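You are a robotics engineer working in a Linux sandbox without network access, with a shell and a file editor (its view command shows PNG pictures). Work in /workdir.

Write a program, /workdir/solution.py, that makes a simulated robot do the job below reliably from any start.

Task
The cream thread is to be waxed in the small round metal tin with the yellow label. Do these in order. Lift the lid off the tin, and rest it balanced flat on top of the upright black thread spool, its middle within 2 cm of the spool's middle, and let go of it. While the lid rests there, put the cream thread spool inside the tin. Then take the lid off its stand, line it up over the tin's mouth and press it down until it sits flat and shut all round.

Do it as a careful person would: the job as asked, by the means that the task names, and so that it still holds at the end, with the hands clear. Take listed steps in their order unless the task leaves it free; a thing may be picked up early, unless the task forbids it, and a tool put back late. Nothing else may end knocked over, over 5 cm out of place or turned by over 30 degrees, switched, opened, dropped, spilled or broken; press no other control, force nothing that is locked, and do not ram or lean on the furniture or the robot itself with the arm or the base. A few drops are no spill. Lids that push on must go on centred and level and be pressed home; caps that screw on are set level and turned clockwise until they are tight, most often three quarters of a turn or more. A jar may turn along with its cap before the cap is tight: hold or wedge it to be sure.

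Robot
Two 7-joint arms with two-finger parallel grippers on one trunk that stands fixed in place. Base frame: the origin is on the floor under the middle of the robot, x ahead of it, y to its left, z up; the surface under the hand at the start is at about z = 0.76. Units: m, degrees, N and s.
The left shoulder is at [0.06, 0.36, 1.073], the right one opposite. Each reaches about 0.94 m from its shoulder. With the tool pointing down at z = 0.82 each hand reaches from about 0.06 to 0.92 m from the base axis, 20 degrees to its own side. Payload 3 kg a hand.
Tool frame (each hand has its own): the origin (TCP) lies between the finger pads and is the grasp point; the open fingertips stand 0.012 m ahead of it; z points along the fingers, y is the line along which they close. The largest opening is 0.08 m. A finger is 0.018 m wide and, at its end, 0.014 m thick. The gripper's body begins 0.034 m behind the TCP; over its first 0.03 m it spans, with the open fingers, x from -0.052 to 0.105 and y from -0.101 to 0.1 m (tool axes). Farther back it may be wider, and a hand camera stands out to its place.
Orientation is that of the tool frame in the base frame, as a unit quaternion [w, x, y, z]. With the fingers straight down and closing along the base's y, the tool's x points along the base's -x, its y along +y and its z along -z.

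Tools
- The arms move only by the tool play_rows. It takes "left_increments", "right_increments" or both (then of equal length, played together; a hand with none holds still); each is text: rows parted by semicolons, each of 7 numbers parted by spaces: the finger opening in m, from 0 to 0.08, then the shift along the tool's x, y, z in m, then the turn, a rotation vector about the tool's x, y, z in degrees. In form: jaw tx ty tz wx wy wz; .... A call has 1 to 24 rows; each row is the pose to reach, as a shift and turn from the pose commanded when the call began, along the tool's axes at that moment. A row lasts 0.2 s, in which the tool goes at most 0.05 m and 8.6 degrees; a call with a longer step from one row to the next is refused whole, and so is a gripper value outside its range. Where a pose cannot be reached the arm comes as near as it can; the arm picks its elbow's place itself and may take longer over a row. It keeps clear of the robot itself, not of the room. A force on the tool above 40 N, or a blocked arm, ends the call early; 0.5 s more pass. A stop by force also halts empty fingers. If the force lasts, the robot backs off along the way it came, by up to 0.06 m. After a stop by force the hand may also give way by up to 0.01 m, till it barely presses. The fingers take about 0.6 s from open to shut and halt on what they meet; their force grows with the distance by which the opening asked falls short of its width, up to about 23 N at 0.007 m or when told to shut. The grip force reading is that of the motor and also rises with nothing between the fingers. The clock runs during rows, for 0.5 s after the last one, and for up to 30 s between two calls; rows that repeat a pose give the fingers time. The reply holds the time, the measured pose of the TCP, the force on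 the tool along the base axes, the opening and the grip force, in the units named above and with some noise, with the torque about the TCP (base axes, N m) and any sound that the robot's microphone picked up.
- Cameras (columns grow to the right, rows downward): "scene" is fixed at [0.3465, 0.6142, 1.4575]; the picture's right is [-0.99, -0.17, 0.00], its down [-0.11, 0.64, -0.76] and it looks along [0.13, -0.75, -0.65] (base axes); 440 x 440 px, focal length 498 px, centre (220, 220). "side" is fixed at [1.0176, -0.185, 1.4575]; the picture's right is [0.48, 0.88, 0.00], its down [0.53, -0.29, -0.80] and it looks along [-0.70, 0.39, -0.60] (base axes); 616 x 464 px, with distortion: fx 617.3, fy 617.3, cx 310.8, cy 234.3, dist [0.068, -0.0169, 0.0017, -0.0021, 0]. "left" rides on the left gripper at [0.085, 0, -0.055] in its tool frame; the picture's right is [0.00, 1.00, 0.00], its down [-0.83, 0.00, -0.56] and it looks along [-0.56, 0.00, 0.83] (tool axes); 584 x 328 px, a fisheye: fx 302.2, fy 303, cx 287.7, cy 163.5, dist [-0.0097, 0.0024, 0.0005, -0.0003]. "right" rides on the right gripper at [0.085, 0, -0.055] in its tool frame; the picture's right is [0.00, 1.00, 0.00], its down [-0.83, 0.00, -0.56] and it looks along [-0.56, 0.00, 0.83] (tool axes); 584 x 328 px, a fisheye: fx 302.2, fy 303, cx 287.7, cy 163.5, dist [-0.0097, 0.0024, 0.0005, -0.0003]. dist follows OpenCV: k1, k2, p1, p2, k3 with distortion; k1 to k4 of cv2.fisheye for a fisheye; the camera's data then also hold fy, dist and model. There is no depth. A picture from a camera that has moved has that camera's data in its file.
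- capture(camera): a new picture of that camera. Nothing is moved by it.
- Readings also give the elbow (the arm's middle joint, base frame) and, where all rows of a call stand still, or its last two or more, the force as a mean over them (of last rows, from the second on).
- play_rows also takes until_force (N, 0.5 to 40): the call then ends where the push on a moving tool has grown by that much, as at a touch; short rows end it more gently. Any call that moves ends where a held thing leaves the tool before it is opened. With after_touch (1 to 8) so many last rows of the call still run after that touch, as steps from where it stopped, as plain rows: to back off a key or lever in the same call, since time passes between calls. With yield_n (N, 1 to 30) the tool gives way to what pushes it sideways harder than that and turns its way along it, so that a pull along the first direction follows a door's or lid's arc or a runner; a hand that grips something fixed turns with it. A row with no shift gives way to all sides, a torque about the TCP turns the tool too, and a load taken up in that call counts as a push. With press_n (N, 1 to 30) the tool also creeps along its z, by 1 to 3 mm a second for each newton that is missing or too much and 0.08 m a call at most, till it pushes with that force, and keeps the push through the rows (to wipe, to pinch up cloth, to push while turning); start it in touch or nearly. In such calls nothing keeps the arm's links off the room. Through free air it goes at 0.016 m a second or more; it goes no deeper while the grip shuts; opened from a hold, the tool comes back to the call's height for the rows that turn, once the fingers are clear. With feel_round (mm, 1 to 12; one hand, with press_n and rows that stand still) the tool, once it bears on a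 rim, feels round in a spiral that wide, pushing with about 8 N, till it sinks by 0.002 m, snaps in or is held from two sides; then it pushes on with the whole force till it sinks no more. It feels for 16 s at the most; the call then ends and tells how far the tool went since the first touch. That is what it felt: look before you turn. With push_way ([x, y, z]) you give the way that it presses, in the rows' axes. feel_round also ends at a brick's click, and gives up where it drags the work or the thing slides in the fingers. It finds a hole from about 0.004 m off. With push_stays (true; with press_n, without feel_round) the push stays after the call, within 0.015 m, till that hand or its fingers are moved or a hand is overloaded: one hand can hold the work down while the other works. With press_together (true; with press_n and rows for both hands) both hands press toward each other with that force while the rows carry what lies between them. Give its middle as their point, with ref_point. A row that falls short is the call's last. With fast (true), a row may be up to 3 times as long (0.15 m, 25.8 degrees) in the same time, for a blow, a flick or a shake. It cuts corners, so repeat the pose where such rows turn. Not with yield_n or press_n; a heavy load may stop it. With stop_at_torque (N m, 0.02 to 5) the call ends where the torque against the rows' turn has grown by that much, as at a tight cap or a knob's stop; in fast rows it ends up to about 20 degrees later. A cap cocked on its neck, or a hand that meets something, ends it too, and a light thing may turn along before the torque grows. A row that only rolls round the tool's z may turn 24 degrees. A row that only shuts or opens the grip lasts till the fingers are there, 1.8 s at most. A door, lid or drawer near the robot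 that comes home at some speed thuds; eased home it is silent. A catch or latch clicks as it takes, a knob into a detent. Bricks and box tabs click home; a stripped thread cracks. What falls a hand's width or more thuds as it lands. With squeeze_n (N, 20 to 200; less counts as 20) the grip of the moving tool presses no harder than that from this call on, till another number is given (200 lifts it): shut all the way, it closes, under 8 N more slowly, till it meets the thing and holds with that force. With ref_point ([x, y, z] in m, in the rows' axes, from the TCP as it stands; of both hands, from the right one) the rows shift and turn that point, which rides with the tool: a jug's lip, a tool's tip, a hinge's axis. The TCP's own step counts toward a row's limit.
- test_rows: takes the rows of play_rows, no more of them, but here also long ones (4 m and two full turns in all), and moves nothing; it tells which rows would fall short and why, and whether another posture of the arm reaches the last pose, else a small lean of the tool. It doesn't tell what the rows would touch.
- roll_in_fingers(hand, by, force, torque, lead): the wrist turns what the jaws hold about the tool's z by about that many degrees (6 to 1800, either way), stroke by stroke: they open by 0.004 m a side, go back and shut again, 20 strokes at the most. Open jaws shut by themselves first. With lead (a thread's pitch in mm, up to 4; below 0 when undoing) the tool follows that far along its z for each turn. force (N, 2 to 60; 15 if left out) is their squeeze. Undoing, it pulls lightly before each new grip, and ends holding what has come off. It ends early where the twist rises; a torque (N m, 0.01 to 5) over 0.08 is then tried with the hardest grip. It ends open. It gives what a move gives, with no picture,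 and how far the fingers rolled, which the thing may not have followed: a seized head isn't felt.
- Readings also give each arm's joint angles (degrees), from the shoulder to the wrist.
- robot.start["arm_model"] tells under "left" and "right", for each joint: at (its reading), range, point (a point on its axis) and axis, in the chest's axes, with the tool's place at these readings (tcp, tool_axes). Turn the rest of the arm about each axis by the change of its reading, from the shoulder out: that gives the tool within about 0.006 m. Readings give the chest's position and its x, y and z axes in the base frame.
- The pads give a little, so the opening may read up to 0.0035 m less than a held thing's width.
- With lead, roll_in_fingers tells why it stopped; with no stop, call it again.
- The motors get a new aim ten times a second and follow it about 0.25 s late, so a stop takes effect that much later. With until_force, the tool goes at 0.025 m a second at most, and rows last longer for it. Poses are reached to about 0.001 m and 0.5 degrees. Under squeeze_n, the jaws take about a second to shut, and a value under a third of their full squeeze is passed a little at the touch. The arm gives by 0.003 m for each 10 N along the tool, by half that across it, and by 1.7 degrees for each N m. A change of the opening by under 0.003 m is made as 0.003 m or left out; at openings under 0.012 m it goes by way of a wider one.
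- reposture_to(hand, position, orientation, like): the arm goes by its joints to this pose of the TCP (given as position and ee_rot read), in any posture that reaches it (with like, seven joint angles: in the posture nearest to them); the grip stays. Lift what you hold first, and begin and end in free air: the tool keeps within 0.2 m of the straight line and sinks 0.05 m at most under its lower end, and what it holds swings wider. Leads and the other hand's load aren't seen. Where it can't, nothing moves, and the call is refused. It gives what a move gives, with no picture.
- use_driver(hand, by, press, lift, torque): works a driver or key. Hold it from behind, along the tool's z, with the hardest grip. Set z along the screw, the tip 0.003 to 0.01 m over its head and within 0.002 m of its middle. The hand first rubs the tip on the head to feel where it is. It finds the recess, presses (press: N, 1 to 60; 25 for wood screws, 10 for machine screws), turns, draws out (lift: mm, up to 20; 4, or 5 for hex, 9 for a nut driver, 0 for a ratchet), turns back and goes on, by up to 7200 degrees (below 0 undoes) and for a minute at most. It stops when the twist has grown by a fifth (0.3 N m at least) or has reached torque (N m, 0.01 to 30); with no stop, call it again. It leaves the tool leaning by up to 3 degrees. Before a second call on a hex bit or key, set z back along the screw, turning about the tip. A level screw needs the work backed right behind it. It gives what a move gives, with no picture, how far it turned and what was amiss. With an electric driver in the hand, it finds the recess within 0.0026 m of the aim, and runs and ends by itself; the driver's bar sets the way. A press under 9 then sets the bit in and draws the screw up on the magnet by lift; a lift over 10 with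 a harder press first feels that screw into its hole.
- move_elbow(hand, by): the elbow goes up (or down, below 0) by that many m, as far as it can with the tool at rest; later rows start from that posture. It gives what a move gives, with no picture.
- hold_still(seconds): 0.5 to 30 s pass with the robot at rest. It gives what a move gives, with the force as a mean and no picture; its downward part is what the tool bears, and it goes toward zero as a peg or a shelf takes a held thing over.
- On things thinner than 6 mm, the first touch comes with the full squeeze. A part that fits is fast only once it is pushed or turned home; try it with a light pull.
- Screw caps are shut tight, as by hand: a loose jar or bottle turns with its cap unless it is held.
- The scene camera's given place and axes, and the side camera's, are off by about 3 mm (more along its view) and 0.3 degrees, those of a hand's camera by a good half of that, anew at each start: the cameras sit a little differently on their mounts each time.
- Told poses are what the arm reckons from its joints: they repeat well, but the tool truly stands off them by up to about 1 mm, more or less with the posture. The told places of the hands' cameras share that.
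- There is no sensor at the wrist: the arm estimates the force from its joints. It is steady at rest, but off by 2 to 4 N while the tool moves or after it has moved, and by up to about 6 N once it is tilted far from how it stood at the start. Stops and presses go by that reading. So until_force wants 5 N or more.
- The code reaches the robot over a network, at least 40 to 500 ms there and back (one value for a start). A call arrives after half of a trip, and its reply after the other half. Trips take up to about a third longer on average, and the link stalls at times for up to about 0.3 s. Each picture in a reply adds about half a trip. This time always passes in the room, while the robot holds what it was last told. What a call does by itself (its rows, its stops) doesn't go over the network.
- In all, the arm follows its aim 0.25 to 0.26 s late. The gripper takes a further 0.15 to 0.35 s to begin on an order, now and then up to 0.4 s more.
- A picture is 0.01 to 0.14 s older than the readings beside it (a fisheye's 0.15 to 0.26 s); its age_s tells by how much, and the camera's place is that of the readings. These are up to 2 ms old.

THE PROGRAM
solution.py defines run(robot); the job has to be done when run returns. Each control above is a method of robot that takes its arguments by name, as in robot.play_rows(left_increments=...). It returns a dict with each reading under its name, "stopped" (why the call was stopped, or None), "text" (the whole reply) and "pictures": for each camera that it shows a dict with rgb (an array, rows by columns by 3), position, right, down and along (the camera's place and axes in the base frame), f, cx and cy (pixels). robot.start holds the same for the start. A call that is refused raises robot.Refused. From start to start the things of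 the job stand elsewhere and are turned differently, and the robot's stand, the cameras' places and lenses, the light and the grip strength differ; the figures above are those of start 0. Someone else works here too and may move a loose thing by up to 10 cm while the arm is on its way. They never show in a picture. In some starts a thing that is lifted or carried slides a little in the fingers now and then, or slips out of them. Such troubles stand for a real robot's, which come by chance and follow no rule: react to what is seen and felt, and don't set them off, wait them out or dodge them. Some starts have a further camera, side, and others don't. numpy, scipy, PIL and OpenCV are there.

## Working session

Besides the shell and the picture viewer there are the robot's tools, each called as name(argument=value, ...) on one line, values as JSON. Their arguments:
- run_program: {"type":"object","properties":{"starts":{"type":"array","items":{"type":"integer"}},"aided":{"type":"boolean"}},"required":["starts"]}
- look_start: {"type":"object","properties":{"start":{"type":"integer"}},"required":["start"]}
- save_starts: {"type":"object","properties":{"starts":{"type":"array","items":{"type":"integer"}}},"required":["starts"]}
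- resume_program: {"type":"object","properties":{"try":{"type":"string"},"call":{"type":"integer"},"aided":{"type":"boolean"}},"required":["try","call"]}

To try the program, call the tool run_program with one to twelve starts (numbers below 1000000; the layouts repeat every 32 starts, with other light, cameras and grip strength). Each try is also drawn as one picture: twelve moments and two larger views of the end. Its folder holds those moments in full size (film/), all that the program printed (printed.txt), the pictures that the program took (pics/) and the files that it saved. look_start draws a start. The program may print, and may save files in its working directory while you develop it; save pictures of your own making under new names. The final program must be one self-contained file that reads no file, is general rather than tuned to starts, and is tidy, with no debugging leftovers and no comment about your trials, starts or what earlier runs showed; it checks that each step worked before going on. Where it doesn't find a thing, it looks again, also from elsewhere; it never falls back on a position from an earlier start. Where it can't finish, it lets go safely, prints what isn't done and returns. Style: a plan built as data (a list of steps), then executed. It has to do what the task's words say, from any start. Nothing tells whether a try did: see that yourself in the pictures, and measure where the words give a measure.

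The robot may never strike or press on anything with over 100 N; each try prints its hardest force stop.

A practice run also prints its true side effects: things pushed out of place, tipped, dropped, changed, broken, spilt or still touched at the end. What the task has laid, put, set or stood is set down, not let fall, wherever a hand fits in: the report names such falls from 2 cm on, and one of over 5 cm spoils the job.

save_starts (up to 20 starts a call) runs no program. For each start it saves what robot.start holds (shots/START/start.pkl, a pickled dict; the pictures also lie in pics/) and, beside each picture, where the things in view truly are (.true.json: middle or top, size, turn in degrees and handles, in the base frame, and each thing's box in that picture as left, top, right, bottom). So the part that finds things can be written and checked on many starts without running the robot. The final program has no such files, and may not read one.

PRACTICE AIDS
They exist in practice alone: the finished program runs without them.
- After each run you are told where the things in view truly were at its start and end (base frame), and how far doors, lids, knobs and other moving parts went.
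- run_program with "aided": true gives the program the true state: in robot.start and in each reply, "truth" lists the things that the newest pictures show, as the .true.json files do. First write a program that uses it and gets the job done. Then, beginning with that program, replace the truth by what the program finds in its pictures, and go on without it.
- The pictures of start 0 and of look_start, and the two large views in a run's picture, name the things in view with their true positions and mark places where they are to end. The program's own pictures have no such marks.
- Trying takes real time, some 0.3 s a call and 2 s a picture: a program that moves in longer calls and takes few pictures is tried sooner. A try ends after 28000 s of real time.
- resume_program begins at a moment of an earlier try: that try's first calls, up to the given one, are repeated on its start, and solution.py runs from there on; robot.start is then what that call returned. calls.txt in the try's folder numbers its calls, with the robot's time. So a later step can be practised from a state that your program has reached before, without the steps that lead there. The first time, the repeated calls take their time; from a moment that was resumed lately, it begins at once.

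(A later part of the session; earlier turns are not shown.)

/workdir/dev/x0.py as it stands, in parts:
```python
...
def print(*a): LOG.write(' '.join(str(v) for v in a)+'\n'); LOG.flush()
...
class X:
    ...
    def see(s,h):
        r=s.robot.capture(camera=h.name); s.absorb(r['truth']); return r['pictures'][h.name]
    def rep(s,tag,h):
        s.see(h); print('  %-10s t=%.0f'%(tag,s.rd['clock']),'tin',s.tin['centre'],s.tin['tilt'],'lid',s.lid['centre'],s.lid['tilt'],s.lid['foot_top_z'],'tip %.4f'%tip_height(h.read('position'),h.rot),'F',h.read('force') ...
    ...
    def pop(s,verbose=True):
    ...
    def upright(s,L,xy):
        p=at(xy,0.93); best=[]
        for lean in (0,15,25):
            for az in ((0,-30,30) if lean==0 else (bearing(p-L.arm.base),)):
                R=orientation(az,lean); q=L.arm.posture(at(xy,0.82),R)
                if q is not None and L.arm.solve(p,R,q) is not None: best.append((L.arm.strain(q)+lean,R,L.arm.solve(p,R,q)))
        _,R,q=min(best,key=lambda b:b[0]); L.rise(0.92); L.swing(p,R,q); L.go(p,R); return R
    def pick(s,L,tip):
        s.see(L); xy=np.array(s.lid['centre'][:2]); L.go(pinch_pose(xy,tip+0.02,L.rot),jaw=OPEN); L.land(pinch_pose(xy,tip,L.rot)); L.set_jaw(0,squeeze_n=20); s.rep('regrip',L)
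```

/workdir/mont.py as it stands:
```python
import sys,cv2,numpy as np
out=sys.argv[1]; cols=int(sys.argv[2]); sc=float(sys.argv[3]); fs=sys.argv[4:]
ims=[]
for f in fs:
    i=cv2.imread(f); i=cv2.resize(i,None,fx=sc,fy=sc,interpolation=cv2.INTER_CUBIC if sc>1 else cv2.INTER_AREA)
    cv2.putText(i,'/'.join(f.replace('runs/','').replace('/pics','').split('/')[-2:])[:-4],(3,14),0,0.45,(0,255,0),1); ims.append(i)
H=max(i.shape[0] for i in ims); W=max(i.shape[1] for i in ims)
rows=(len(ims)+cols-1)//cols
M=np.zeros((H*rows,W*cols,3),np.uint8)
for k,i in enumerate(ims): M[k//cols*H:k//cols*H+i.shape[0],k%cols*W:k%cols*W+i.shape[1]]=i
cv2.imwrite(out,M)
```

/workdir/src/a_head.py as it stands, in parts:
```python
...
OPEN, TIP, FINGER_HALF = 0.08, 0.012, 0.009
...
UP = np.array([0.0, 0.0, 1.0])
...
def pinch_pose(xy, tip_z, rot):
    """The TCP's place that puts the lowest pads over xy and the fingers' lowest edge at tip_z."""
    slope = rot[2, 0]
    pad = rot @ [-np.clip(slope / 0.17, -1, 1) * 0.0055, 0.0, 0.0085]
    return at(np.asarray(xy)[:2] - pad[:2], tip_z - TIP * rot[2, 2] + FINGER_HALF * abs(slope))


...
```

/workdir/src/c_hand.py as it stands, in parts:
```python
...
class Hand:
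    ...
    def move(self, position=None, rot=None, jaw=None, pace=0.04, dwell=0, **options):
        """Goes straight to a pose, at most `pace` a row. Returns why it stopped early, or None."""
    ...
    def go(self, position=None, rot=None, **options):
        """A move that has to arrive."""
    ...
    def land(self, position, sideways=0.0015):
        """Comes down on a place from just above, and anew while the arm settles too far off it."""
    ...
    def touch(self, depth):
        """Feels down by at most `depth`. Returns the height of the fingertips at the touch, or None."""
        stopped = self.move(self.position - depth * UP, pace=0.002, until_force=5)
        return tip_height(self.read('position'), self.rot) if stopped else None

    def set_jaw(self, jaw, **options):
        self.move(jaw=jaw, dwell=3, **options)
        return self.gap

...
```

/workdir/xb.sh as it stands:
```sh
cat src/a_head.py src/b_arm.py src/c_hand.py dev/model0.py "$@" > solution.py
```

```bash
cd /workdir && cat runs/020_start3/log.txt | sed 's/tin \[/[/; s/  */ /g'
```

```text
 start t=160 [0.376, -0.032, 0.795] 0 lid [0.376, -0.032, 0.835] 0 [0.833, 0.836] tip 0.8452 F [ 2.2 -1.7 -2.5] gap 0.0797 
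slow
 press t=166 [0.376, -0.032, 0.795] 0 lid [0.376, -0.032, 0.835] 0 [0.833, 0.836] tip 0.8388 F [ 2.8 -2.2 0.9] gap 0.0 
 press t=167 [0.376, -0.032, 0.795] 0 lid [0.376, -0.032, 0.835] 0 [0.833, 0.836] tip 0.8371 F [ 2.9 -2.9 0.7] gap 0.0 
 press t=168 [0.376, -0.032, 0.795] 0 lid [0.376, -0.032, 0.835] 0 [0.833, 0.836] tip 0.8367 F [ 2.2 -3.2 1.8] gap 0.0 heard: snap
 press t=170 [0.376, -0.032, 0.795] 0 lid [0.376, -0.031, 0.835] 0 [0.833, 0.836] tip 0.8367 F [ 1.2 -4.1 5.6] gap 0.0 
 press t=171 [0.376, -0.032, 0.795] 0 lid [0.376, -0.031, 0.835] 0 [0.833, 0.836] tip 0.8366 F [ 0.6 -4.8 8.6] gap 0.0 
 press t=172 [0.376, -0.032, 0.795] 0 lid [0.376, -0.031, 0.834] 0 [0.833, 0.836] tip 0.8365 F [-0.6 -6.2 14.2] gap 0.0 
 press t=174 [0.376, -0.031, 0.795] 0 lid [0.376, -0.031, 0.834] 0 [0.833, 0.836] tip 0.8365 F [ 0.8 -8.1 17. ] gap 0.0 
 press t=175 [0.376, -0.031, 0.795] 0 lid [0.376, -0.031, 0.834] 0 [0.833, 0.836] tip 0.8365 F [-0.7 -5.6 19.4] gap 0.0 
 press t=176 [0.376, -0.031, 0.795] 0 lid [0.376, -0.031, 0.834] 0 [0.833, 0.836] tip 0.8365 F [ 0.8 -7.3 21.9] gap 0.0 
 press t=177 [0.376, -0.031, 0.795] 0 lid [0.376, -0.031, 0.834] 0 [0.833, 0.836] tip 0.8364 F [-0.2 -8.8 27.8] gap 0.0 
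 press t=179 [0.376, -0.031, 0.795] 0 lid [0.376, -0.031, 0.834] 0 [0.833, 0.836] tip 0.8364 F [-0.8 -9.5 30.8] gap 0.0 
 press t=180 [0.376, -0.031, 0.795] 0 lid [0.376, -0.031, 0.834] 0 [0.833, 0.836] tip 0.8363 F [ -1.4 -10. 33.6] gap 0.0 
 press t=181 [0.376, -0.031, 0.795] 0 lid [0.376, -0.031, 0.834] 0 [0.833, 0.836] tip 0.8363 F [ -1.8 -10.8 36.7] gap 0.0 
 press t=182 [0.376, -0.031, 0.795] 0 lid [0.376, -0.031, 0.835] 0 [0.833, 0.836] tip 0.8367 F [ 1.9 -2.9 0.9] gap 0.0 
stopped in row 2 (right hand): the force on the tool passed its limit at 44 N (the readings are from after the stop); the commanded pose is now the measured one
 after t=185 [0.376, -0.031, 0.795] 0 lid [0.376, -0.031, 0.835] 0 [0.833, 0.836] tip 0.8368 F [ 3.1 -1. -0.3] gap 0.0 
 rim 0 t=188 [0.376, -0.031, 0.795] 0 lid [0.376, -0.031, 0.835] 0 [0.833, 0.836] tip 0.8368 F [ 3.7 -2.1 -0.9] gap 0.0 
 pushed t=192 [0.376, -0.031, 0.796] 0 lid [0.377, -0.03, 0.835] 0 [0.833, 0.837] tip 0.8364 F [-4.1 -6.9 26.9] gap 0.0 
 rim 180 t=196 [0.376, -0.031, 0.795] 0 lid [0.376, -0.03, 0.835] 0 [0.833, 0.836] tip 0.8368 F [ 1.5 -1.8 -0.8] gap 0.0 
 pushed t=200 [0.376, -0.03, 0.795] 0 lid [0.377, -0.03, 0.835] 0 [0.833, 0.836] tip 0.8364 F [ -5.2 -10.1 29.9] gap 0.0 
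 rim 90 t=203 [0.376, -0.03, 0.795] 0 lid [0.377, -0.03, 0.835] 0 [0.833, 0.836] tip 0.8368 F [ 2.3 -2.8 3. ] gap 0.0 
 pushed t=207 [0.377, -0.03, 0.796] 0 lid [0.377, -0.03, 0.835] 0 [0.833, 0.837] tip 0.8365 F [-1.8 -7.7 27.9] gap 0.0 
 rim 270 t=211 [0.377, -0.03, 0.795] 0 lid [0.377, -0.03, 0.835] 0 [0.833, 0.836] tip 0.8369 F [ 3.3 -2.2 1.7] gap 0.0 
 pushed t=214 [0.377, -0.03, 0.795] 0 lid [0.377, -0.03, 0.834] 0 [0.833, 0.836] tip 0.8362 F [-2.2 -7.5 29.5] gap 0.0 
 rim 45 t=218 [0.377, -0.03, 0.795] 0 lid [0.377, -0.03, 0.835] 0 [0.833, 0.836] tip 0.8367 F [ 0.6 -1.6 1. ] gap 0.0 
 pushed t=222 [0.377, -0.03, 0.796] 0 lid [0.377, -0.03, 0.835] 0 [0.833, 0.837] tip 0.8367 F [-2.6 -7.5 25.4] gap 0.0 
 rim 225 t=226 [0.377, -0.03, 0.795] 0 lid [0.377, -0.03, 0.835] 0 [0.833, 0.836] tip 0.8367 F [ 2.4 -1.7 -0.5] gap 0.0 
 pushed t=229 [0.377, -0.03, 0.795] 0 lid [0.377, -0.03, 0.835] 0 [0.833, 0.836] tip 0.8364 F [-4.6 -9.4 31.8] gap 0.0 
 rim 135 t=233 [0.377, -0.03, 0.795] 0 lid [0.377, -0.03, 0.835] 0 [0.833, 0.836] tip 0.8367 F [ 0.9 -1.3 1. ] gap 0.0 
 pushed t=237 [0.377, -0.03, 0.795] 0 lid [0.377, -0.029, 0.835] 0 [0.833, 0.836] tip 0.8363 F [-2.7 -7. 29.4] gap 0.0 
 rim 315 t=240 [0.377, -0.03, 0.795] 0 lid [0.377, -0.03, 0.835] 0 [0.833, 0.836] tip 0.8369 F [ 1.8 -2.4 0.7] gap 0.0 
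 pushed t=244 [0.377, -0.03, 0.796] 0 lid [0.378, -0.029, 0.835] 0 [0.833, 0.836] tip 0.8364 F [-2.9 -6.5 28.6] gap 0.0 
 after t=248 [0.377, -0.03, 0.795] 0 lid [0.378, -0.029, 0.835] 0 [0.833, 0.836] tip 0.8369 F [ 0.9 -1.8 0. ] gap 0.0 
```

```bash
cd /workdir && awk '$2>152 && $2<156' runs/019_start3/calls.txt; cat > dev/x4.py <<'E'
def run(robot):
    robot.start['truth']=robot.capture(camera='right')['truth']
    x=X(robot); L=x.h['right']; L.jaw=0; x.rep('start',L)
    def feel(tag,xy,jaw=0.0):
        L.go(pinch_pose(xy,0.845,L.rot)); L.set_jaw(jaw); L.go(pinch_pose(xy,0.842,L.rot)); z=L.touch(0.012); x.rep(tag,L); L.go(L.position+0.006*UP); return z
    p=L.position.copy(); L.go(p+0.05*UP); L.go(p+[0,-.05,.05]); L.go(p+0.05*UP); x.see(L); p[:2]+=x.T-x.lid['centre'][:2]; L.go(p+0.004*UP); x.rep('over',L)
    for k in range(9):
        r=L.move(L.position-0.0013*UP,dwell=2); x.rep('gripped',L)
    L.set_jaw(OPEN); x.rep('opened',L); feel('after',x.T); feel('after',x.T)
    for speed in (0.008,0.014):
        L=x.pop(); x.upright(L,x.T); x.pick(L,0.8320); p=L.position.copy(); L.go(p+0.008*UP); x.see(L); p[:2]+=x.T-x.lid['centre'][:2]
        L.land(p+[0,0,0.0003]); L.set_jaw(OPEN); L.go(L.position+0.012*UP); L.set_jaw(0); x.rep('let go',L)
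        L.go(pinch_pose(x.T,0.837+2*speed-0.007,L.rot)); r=L.move(pinch_pose(x.T,0.830,L.rot),pace=speed,dwell=3); x.rep('brisk',L); print(r); feel('after',x.T)
E
sh xb.sh dev/x0.py dev/x4.py
```

```text
150 153.6 s play_rows
151 153.7 s capture
152 154.5 s play_rows
153 155.3 s play_rows
```

resume_program(try="019_start3", call=151, aided=true)

```text
start 3: the program ran to its end; ended at 334 s after 182 calls; force stops 0; side effects: none; picture: runs/021_start3/film.png
truly, at the start (base frame, m): small wax polish tin middle [0.373, -0.031, 0.795], turned 86.0 degrees; lid middle [0.373, -0.031, 0.833], turned 86.0 degrees; thread spool middle [0.489, 0.133, 0.781], turned -133.0 degrees; thread spool middle [0.468, -0.15, 0.781], turned 6.0 degrees; barred wing feather middle [0.669, 0.286, 0.764], turned -21.0 degrees; speckled pheasant feather middle [0.691, 0.297, 0.763], turned -11.0 degrees; tan downy feather middle [0.696, 0.312, 0.764], turned -12.0 degrees; grey goose feather middle [0.727, 0.311, 0.762], turned 39.0 degrees; white goose feather middle [0.68, 0.104, 0.77], turned -1.0 degrees; small pointed feather middle [0.758, 0.279, 0.761], turned -127.0 degrees; small mottled feather middle [0.74, 0.302, 0.76], turned 26.0 degrees; grey down feather middle [0.747, 0.322, 0.764], turned -51.0 degrees; small rust feather middle [0.759, 0.299, 0.76], turned -41.0 degrees; vice jaw middle [0.62, -0.368, 0.815], slid to 0.0 (shut 0.0, open 0.012); short quill rail middle [0.707, 0.38, 0.762], turned -92.0 degrees; barred tail feather middle [0.684, 0.063, 0.77], turned 0.0 degrees
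truly, at the end (base frame, m): small wax polish tin middle [0.376, -0.034, 0.795], turned 85.0 degrees; lid middle [0.376, -0.034, 0.833], turned 75.0 degrees; thread spool middle [0.489, 0.133, 0.781], turned -133.0 degrees; thread spool middle [0.468, -0.15, 0.781], turned 6.0 degrees; white soaking dish middle [0.595, -0.08, 0.78], turned -90.0 degrees; waste quill stub middle [0.574, -0.212, 0.766], turned -93.0 degrees; waste quill stub middle [0.562, -0.228, 0.766], turned -105.0 degrees; tin scrap dish middle [0.58, -0.22, 0.772], turned -90.0 degrees; waste quill stub middle [0.598, -0.212, 0.766], turned -69.0 degrees; waste quill stub middle [0.586, -0.228, 0.766], turned -81.0 degrees; long feather tray middle [0.68, 0.065, 0.77], turned -90.0 degrees; black-tipped feather middle [0.688, 0.024, 0.769], turned 1.0 degrees; barred tail feather middle [0.684, 0.063, 0.77], turned 0.0 degrees; thread spool middle [0.39, 0.3, 0.781], turned -90.0 degrees; white goose feather middle [0.68, 0.104, 0.77], turned -1.0 degrees; sanding block middle [0.705, -0.16, 0.776], turned -80.0 degrees
truly, parts that move: vice jaw slides from 0 (shut) to 12 (open) mm: 0 at the start, 0 to 0 on the way, 0 at the end; vice screw turns from 0 (shut) to 1440 (open) degrees: 0 at the start, 0 to 0 on the way, 0 at the end; sanding disc turns from 0 (shut) to 360 (open) degrees: 0 at the start, 0 to 0 on the way, 0 at the end
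```

```bash
cd /workdir && grep -vE "^  (held|landed|pinched|open |free)" runs/021_start3/log.txt | grep -vE "^  pull.*[0-9] $" | sed 's/tin \[/[/; s/  */ /g'
```

```text
 start t=154 [0.373, -0.031, 0.795] 0 lid [0.374, -0.032, 0.835] 0 [0.833, 0.836] tip 0.8323 F [ 1.4 -0.9 -1.7] gap 0.0698 
 over t=158 [0.373, -0.031, 0.795] 0 lid [0.373, -0.031, 0.839] 0 [0.837, 0.84] tip 0.8361 F [ 1.9 -0.5 -1.6] gap 0.0698 
 gripped t=160 [0.373, -0.031, 0.795] 0 lid [0.372, -0.031, 0.838] 0 [0.836, 0.84] tip 0.8353 F [ 2. 0. -1.8] gap 0.0698 
 gripped t=161 [0.373, -0.031, 0.795] 0 lid [0.372, -0.031, 0.837] 0 [0.835, 0.839] tip 0.8343 F [ 1.6 0.3 -1.2] gap 0.0698 
 gripped t=162 [0.373, -0.031, 0.795] 0 lid [0.373, -0.031, 0.835] 0 [0.833, 0.837] tip 0.8327 F [ 1.8 -0.7 -1. ] gap 0.0698 
 gripped t=163 [0.373, -0.031, 0.795] 0 lid [0.373, -0.031, 0.835] 0 [0.833, 0.836] tip 0.8322 F [ 2.2 -1. 0.6] gap 0.0698 
 gripped t=165 [0.373, -0.031, 0.795] 0 lid [0.373, -0.031, 0.834] 0 [0.833, 0.836] tip 0.8322 F [ 1.7 -1.8 4.6] gap 0.0698 
 gripped t=166 [0.373, -0.031, 0.795] 0 lid [0.373, -0.031, 0.834] 0 [0.833, 0.836] tip 0.8321 F [ 1.9 -0.8 7. ] gap 0.0698 
 gripped t=167 [0.373, -0.031, 0.795] 0 lid [0.373, -0.031, 0.834] 0 [0.833, 0.836] tip 0.8320 F [ 1.6 -1.2 9.6] gap 0.0698 
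 gripped t=168 [0.373, -0.031, 0.795] 0 lid [0.373, -0.031, 0.834] 0 [0.833, 0.836] tip 0.8317 F [ 1. -2. 13.] gap 0.0698 
 gripped t=170 [0.373, -0.031, 0.795] 0 lid [0.373, -0.031, 0.834] 0 [0.833, 0.836] tip 0.8315 F [-0.4 -3.7 19.1] gap 0.0698 
 opened t=172 [0.373, -0.031, 0.795] 0 lid [0.373, -0.031, 0.835] 0 [0.833, 0.836] tip 0.8317 F [ 1.3 -0.8 -0.4] gap 0.0797 heard: snap
 after t=179 [0.373, -0.031, 0.795] 0 lid [0.373, -0.031, 0.835] 0 [0.833, 0.836] tip 0.8370 F [ 2.3 -2.4 0.4] gap 0.0 
 after t=184 [0.373, -0.031, 0.795] 0 lid [0.373, -0.031, 0.835] 0 [0.833, 0.836] tip 0.8369 F [ 0.3 0.7 -0.2] gap 0.0 
V left -90 cost 15 room 0.028
 touch t=204 [0.374, -0.031, 0.795] 0 lid [0.374, -0.031, 0.835] 0 [0.833, 0.836] tip 0.8369 F [-0.5 -3.7 2. ] gap 0.0446 
 pull t=216 [0.374, -0.031, 0.795] 0 lid [0.374, -0.03, 0.839] 1 [0.836, 0.841] tip 0.8375 F [ 0.9 -2. -1.1] gap 0.0691 heard: pop
 regrip t=239 [0.374, -0.033, 0.795] 0 lid [0.374, -0.033, 0.835] 0 [0.833, 0.837] tip 0.8318 F [ 1.6 -3.2 -1.1] gap 0.0698 
 let go t=248 [0.373, -0.033, 0.795] 0 lid [0.373, -0.033, 0.835] 0 [0.833, 0.836] tip 0.8447 F [ 1.5 -1.8 -1. ] gap 0.0 
 brisk t=250 [0.374, -0.033, 0.795] 0 lid [0.374, -0.033, 0.833] 0 [0.832, 0.835] tip 0.8352 F [-1.2 -5.3 16.8] gap 0.0 heard: snap
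None
 after t=255 [0.374, -0.033, 0.795] 0 lid [0.374, -0.033, 0.833] 0 [0.832, 0.835] tip 0.8356 F [ 2.9 -1.3 1.9] gap 0.0 
V left -90 cost 15 room 0.029
 touch t=275 [0.374, -0.033, 0.795] 0 lid [0.374, -0.033, 0.833] 0 [0.832, 0.835] tip 0.8353 F [-0.7 -3.2 2.4] gap 0.045 
 pull t=287 [0.374, -0.033, 0.795] 0 lid [0.374, -0.033, 0.838] 0 [0.836, 0.84] tip 0.8358 F [-1.5 -4.3 0.9] gap 0.0691 heard: pop
 regrip t=310 [0.375, -0.034, 0.795] 0 lid [0.375, -0.035, 0.835] 0 [0.833, 0.837] tip 0.8317 F [ 2.1 -1.2 1. ] gap 0.0698 
 let go t=326 [0.376, -0.035, 0.795] 0 lid [0.376, -0.035, 0.835] 0 [0.833, 0.836] tip 0.8435 F [ 1.7 -2.2 -1.4] gap 0.0 
 brisk t=329 [0.376, -0.034, 0.795] 0 lid [0.376, -0.034, 0.833] 0 [0.831, 0.835] tip 0.8353 F [-1.4 -6.7 18.9] gap 0.0 heard: snap
None
 after t=333 [0.376, -0.034, 0.795] 0 lid [0.376, -0.034, 0.833] 0 [0.832, 0.835] tip 0.8356 F [ 4.2 -2.5 1.3] gap 0.0 
```

```bash
cd /workdir
cd runs/012_start8/pics; python ../../../mont.py /tmp/m.png 3 1.0 041_left.png 049_left.png 052_right.png 054_right.png 056_right.png 058_right.png 060_right.png 067_right.png 069_right.png 2>&1 | tail -1; ls | grep png | tr '\n' ' '
```

```text
041_left.png 047_left.png 049_left.png 052_left.png 054_left.png 056_left.png 059_left.png 063_right.png 065_right.png 067_right.png 069_right.png 072_right.png 075_right.png 077_right.png 080_right.png 082_right.png 084_right.png 
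```

```bash
cd /workdir/runs/012_start8/pics; python ../../../mont.py /tmp/m.png 3 1.0 047_left.png 049_left.png 056_left.png 063_right.png 065_right.png 067_right.png 069_right.png 072_right.png 075_right.png 080_right.png 082_right.png 084_right.png; cat 067_right.json; ls | grep -c true
```

```text
{"position": [0.2738, -0.01, 0.9551], "right": [-0.0015, 1.0, 0.0009], "down": [0.8261, 0.0008, 0.5636], "along": [0.5636, 0.0017, -0.8261], "f": 302.2, "cx": 287.7, "cy": 163.5, "fy": 303.0, "dist": [-0.0097, 0.0024, 0.0005, -0.0003], "model": "fisheye", "age_s": 0.213}0
```

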